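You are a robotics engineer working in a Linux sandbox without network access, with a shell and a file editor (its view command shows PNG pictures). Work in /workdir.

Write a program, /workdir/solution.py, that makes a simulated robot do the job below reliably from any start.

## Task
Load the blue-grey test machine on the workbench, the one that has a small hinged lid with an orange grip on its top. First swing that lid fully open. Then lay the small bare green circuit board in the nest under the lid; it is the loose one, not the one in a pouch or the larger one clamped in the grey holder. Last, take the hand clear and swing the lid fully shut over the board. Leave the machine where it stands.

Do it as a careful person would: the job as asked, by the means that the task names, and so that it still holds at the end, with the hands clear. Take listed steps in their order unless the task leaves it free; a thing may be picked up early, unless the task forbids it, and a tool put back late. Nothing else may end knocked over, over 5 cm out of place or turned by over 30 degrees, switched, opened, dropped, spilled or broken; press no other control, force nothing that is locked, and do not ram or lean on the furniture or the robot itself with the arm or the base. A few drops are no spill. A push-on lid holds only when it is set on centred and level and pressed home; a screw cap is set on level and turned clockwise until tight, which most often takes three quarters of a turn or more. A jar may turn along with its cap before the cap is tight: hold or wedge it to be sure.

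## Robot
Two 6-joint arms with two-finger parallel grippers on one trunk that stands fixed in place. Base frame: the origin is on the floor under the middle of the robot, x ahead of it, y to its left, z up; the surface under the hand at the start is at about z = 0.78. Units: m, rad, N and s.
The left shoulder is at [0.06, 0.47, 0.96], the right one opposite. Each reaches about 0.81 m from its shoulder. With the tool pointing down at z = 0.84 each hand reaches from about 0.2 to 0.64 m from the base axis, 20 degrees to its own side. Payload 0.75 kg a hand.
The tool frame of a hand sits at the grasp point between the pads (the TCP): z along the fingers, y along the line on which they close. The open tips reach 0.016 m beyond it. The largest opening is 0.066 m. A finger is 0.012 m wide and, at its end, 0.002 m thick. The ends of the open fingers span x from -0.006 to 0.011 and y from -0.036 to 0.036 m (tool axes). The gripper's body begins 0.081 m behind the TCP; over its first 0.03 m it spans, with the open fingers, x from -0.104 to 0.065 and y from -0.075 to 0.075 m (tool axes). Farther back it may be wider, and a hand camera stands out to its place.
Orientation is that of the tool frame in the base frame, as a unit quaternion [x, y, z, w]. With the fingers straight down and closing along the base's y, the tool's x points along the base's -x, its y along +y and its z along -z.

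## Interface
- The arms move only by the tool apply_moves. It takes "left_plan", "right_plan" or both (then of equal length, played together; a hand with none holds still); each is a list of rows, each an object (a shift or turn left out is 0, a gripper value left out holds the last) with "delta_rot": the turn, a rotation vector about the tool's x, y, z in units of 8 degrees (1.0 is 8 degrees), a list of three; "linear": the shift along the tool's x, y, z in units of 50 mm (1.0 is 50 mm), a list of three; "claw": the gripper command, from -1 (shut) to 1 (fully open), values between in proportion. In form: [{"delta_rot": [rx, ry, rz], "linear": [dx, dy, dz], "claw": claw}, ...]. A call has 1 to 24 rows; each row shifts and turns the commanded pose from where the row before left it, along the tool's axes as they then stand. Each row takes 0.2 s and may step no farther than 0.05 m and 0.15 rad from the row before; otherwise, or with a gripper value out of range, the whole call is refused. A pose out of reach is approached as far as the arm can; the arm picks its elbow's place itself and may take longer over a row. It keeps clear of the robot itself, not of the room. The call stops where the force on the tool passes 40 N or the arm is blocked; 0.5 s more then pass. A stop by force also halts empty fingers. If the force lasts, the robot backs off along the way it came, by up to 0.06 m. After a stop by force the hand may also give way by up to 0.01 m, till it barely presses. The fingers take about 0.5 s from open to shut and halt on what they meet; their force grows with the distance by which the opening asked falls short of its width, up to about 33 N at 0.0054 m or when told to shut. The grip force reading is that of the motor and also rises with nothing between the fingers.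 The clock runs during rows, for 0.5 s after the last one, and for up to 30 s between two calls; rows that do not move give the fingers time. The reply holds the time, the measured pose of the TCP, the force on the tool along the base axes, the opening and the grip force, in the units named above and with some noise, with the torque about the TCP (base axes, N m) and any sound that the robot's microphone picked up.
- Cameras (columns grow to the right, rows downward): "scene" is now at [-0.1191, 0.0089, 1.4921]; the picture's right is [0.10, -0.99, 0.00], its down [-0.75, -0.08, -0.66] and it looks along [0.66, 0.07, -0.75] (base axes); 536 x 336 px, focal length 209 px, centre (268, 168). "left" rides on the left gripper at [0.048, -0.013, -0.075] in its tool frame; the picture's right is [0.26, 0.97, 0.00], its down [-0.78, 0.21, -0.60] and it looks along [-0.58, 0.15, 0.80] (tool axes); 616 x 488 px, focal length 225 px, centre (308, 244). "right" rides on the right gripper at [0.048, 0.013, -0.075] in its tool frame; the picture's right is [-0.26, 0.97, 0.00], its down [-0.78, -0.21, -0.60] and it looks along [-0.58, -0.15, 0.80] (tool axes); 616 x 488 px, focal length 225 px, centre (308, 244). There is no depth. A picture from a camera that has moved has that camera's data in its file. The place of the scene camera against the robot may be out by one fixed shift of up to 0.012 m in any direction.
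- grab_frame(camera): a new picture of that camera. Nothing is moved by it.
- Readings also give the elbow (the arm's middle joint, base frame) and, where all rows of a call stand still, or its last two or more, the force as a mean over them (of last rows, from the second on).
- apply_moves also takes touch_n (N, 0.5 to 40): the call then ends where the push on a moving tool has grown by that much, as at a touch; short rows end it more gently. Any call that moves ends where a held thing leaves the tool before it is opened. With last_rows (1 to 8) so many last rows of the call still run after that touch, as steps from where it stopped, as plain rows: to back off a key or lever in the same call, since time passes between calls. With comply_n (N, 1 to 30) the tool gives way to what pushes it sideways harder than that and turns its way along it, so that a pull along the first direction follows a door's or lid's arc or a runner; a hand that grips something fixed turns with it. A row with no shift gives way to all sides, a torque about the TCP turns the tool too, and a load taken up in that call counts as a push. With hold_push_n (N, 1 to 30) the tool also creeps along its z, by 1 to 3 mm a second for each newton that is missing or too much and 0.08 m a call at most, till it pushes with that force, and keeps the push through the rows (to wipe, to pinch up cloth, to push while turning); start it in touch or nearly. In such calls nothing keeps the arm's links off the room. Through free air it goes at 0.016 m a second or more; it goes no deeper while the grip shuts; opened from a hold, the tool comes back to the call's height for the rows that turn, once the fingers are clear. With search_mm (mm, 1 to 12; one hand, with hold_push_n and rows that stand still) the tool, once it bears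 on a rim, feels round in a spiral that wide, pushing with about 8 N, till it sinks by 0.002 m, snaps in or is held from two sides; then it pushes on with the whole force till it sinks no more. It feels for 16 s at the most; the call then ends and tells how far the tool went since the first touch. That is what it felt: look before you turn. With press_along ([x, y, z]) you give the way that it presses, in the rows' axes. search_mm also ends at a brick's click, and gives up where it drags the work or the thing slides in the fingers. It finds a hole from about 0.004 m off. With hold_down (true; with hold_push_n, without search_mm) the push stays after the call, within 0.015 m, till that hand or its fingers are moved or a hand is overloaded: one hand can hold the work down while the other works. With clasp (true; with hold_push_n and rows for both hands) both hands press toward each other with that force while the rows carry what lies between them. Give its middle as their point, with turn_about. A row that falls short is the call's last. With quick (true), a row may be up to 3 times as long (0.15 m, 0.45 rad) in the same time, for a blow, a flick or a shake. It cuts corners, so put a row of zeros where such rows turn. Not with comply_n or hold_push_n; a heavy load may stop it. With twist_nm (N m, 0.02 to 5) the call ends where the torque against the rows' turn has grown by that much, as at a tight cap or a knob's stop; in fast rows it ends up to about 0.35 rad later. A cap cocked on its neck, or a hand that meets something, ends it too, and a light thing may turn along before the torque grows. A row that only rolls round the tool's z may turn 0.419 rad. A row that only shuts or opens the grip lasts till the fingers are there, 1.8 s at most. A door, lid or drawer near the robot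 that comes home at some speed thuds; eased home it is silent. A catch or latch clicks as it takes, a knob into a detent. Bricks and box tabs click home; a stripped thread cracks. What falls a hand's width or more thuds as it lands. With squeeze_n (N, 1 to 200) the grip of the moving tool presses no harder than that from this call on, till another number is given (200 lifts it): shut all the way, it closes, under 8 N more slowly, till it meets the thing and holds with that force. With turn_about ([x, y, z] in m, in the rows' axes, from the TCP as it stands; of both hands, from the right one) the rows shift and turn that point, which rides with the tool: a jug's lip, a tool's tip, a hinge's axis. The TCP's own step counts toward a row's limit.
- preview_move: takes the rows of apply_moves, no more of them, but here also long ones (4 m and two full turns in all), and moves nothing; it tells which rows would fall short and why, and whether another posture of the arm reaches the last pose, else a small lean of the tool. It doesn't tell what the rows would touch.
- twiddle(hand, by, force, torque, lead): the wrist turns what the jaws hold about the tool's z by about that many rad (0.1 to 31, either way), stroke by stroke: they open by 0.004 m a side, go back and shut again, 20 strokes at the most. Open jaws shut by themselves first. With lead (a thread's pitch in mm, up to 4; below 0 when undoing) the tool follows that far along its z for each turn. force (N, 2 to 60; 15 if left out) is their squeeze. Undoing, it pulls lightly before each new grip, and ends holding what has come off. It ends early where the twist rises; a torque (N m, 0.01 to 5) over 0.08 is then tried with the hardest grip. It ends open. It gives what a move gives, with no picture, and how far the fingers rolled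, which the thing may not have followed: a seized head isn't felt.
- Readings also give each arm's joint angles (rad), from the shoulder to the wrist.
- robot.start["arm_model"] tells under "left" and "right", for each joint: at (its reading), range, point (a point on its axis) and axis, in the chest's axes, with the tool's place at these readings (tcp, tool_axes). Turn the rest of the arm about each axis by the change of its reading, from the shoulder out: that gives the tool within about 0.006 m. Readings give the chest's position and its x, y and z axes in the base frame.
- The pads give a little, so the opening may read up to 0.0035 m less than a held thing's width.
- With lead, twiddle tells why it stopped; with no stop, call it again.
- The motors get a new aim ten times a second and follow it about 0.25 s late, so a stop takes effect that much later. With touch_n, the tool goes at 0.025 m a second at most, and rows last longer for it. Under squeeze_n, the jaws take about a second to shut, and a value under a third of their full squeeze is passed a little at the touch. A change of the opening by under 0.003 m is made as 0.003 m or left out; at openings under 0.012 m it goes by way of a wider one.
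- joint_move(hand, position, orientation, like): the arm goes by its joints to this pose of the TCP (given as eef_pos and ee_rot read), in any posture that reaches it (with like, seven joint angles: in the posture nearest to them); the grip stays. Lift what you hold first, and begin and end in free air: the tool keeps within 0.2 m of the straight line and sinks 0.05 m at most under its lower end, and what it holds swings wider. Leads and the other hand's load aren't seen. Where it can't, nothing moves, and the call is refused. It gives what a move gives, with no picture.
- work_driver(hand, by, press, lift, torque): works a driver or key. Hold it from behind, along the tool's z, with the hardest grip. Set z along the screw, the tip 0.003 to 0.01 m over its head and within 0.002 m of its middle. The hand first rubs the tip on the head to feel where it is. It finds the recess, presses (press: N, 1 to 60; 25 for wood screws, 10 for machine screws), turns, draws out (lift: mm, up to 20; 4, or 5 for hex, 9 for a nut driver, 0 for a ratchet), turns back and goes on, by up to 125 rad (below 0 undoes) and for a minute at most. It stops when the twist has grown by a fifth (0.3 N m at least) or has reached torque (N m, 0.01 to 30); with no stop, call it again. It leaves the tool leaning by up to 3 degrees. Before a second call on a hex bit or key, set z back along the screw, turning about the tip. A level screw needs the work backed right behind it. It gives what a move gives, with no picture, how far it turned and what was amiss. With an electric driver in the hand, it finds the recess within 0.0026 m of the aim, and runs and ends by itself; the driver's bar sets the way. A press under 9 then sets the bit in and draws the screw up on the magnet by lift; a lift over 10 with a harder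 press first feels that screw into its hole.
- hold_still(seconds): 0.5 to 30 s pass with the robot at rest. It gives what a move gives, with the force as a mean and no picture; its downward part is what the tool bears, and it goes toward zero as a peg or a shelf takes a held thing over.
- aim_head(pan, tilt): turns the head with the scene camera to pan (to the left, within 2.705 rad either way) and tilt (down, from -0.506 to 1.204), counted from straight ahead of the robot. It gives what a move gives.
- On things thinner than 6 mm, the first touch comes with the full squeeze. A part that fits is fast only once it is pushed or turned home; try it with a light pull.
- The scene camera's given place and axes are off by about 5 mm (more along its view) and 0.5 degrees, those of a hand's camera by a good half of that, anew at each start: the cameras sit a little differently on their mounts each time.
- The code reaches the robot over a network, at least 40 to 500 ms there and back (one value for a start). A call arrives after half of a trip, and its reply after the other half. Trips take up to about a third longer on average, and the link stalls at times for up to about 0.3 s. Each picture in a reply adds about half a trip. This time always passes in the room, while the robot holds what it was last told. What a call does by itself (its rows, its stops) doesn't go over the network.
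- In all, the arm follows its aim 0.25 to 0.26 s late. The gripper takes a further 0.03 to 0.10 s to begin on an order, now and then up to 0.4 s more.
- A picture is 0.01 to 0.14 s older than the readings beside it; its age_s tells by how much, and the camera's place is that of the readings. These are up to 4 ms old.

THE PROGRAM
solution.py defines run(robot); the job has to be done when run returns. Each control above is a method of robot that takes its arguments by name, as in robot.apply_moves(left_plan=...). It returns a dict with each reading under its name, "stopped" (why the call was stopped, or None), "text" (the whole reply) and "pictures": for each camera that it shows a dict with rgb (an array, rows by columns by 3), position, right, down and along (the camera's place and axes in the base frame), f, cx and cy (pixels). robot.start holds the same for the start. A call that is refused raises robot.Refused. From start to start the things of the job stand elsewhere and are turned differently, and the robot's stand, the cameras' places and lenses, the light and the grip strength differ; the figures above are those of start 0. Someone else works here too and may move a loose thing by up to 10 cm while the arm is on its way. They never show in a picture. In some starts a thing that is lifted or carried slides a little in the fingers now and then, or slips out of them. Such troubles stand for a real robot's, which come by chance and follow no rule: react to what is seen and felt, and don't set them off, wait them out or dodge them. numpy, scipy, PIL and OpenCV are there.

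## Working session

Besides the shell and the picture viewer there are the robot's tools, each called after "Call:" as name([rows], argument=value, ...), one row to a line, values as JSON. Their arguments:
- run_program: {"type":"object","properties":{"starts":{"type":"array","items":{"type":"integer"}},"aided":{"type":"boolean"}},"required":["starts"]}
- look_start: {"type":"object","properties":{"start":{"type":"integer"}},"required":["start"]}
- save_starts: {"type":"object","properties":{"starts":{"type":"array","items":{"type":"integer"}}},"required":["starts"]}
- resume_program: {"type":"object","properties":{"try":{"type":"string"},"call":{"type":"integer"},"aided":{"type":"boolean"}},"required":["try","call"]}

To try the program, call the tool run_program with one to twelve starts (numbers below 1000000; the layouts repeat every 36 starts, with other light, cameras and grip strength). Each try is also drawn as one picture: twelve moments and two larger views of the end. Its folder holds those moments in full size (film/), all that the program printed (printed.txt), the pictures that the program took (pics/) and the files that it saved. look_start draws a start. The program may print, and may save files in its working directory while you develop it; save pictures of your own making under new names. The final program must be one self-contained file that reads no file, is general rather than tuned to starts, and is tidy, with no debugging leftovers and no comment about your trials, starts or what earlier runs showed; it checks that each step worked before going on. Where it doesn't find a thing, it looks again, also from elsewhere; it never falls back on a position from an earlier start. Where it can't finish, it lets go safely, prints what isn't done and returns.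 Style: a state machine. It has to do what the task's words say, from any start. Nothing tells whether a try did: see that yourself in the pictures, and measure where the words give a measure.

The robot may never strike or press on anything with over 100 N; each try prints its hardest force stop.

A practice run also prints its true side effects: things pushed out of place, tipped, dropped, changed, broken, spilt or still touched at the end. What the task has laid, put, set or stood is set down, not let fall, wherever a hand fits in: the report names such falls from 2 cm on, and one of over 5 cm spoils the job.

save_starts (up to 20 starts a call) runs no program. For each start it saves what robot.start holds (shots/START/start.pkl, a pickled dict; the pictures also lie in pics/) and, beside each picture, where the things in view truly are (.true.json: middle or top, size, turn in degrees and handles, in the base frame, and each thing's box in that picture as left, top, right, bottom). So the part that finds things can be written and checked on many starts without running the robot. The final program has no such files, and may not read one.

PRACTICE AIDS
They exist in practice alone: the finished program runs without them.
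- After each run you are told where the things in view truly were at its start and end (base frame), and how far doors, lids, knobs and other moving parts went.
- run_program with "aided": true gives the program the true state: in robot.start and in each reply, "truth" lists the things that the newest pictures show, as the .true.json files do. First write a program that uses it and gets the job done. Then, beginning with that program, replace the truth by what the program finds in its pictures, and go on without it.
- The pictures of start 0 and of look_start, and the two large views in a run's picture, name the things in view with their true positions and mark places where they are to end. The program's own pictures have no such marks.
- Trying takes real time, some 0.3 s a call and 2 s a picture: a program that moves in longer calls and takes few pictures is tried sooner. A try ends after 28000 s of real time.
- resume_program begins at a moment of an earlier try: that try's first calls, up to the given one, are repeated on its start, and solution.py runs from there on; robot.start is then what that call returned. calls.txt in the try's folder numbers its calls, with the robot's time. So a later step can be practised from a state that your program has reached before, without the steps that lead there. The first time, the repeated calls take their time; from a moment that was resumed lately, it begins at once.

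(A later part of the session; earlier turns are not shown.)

View /tmp/m22_nest.png

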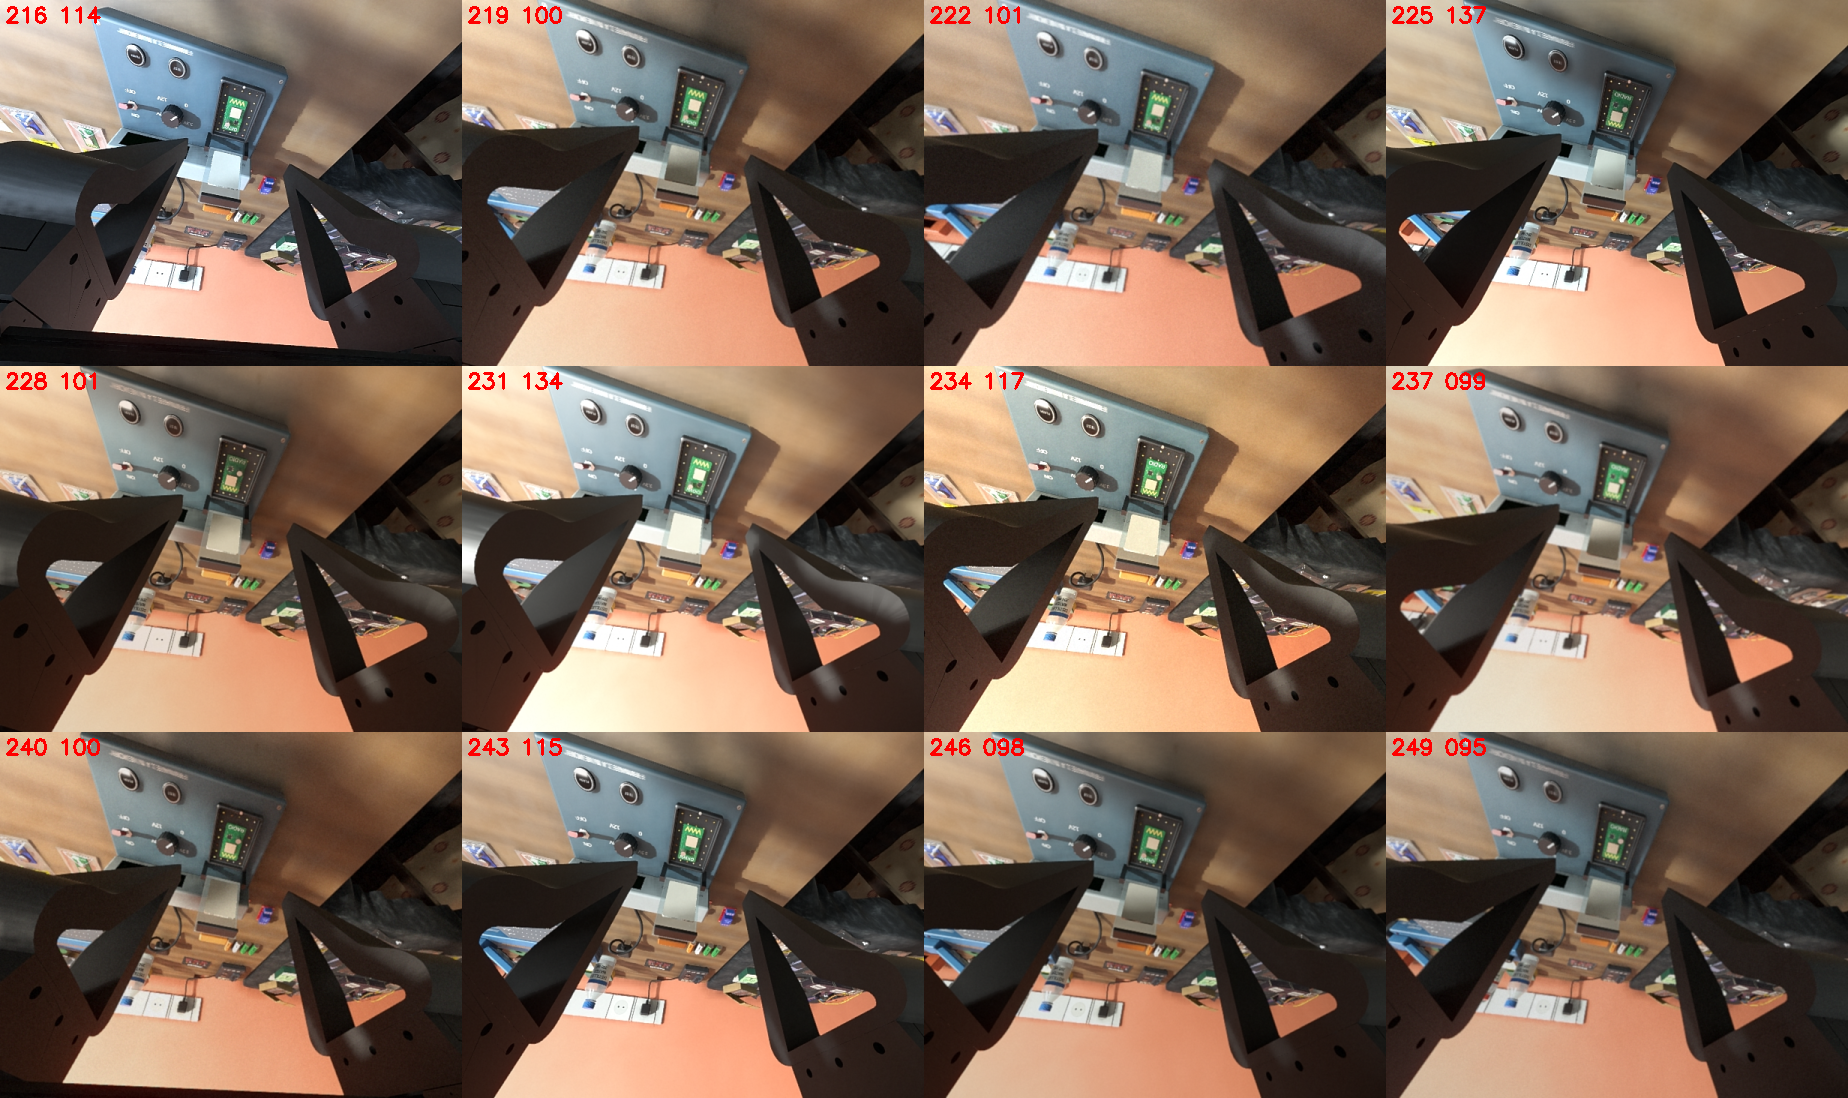

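View /tmp/m22_end.png

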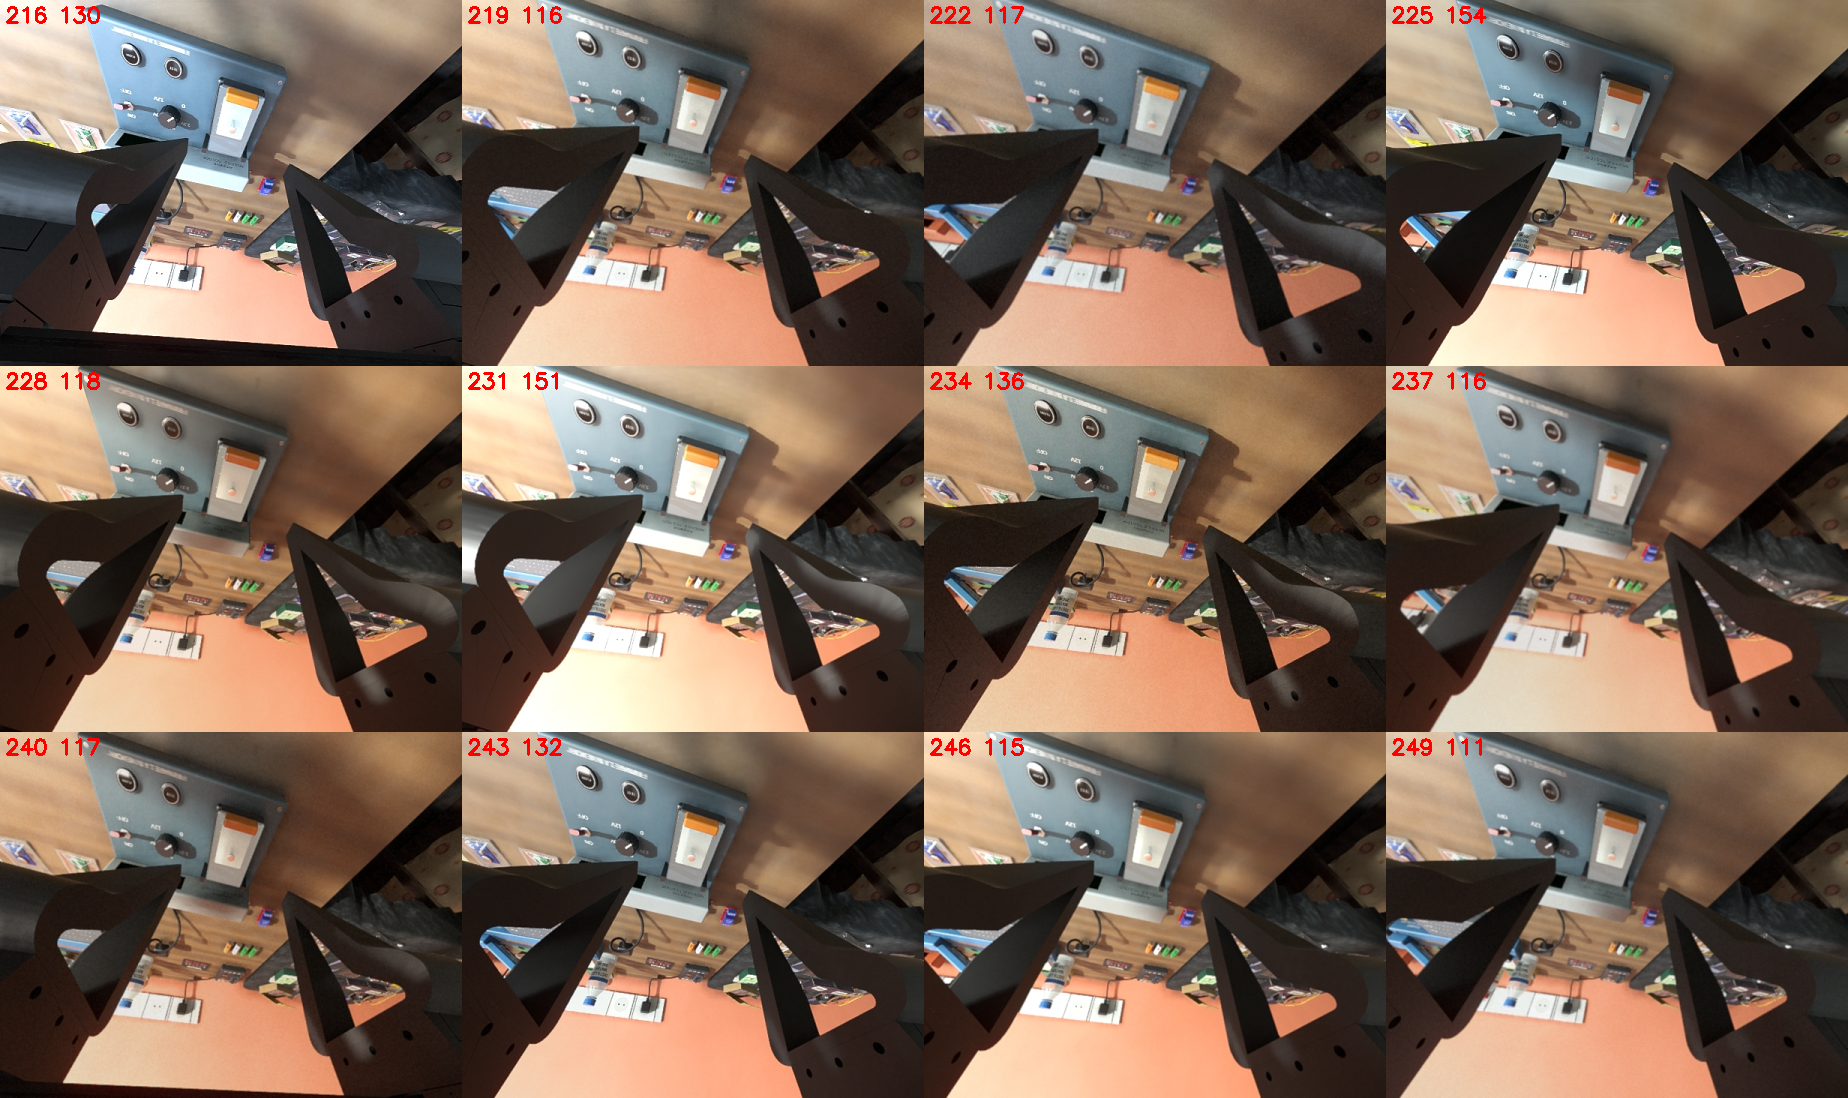

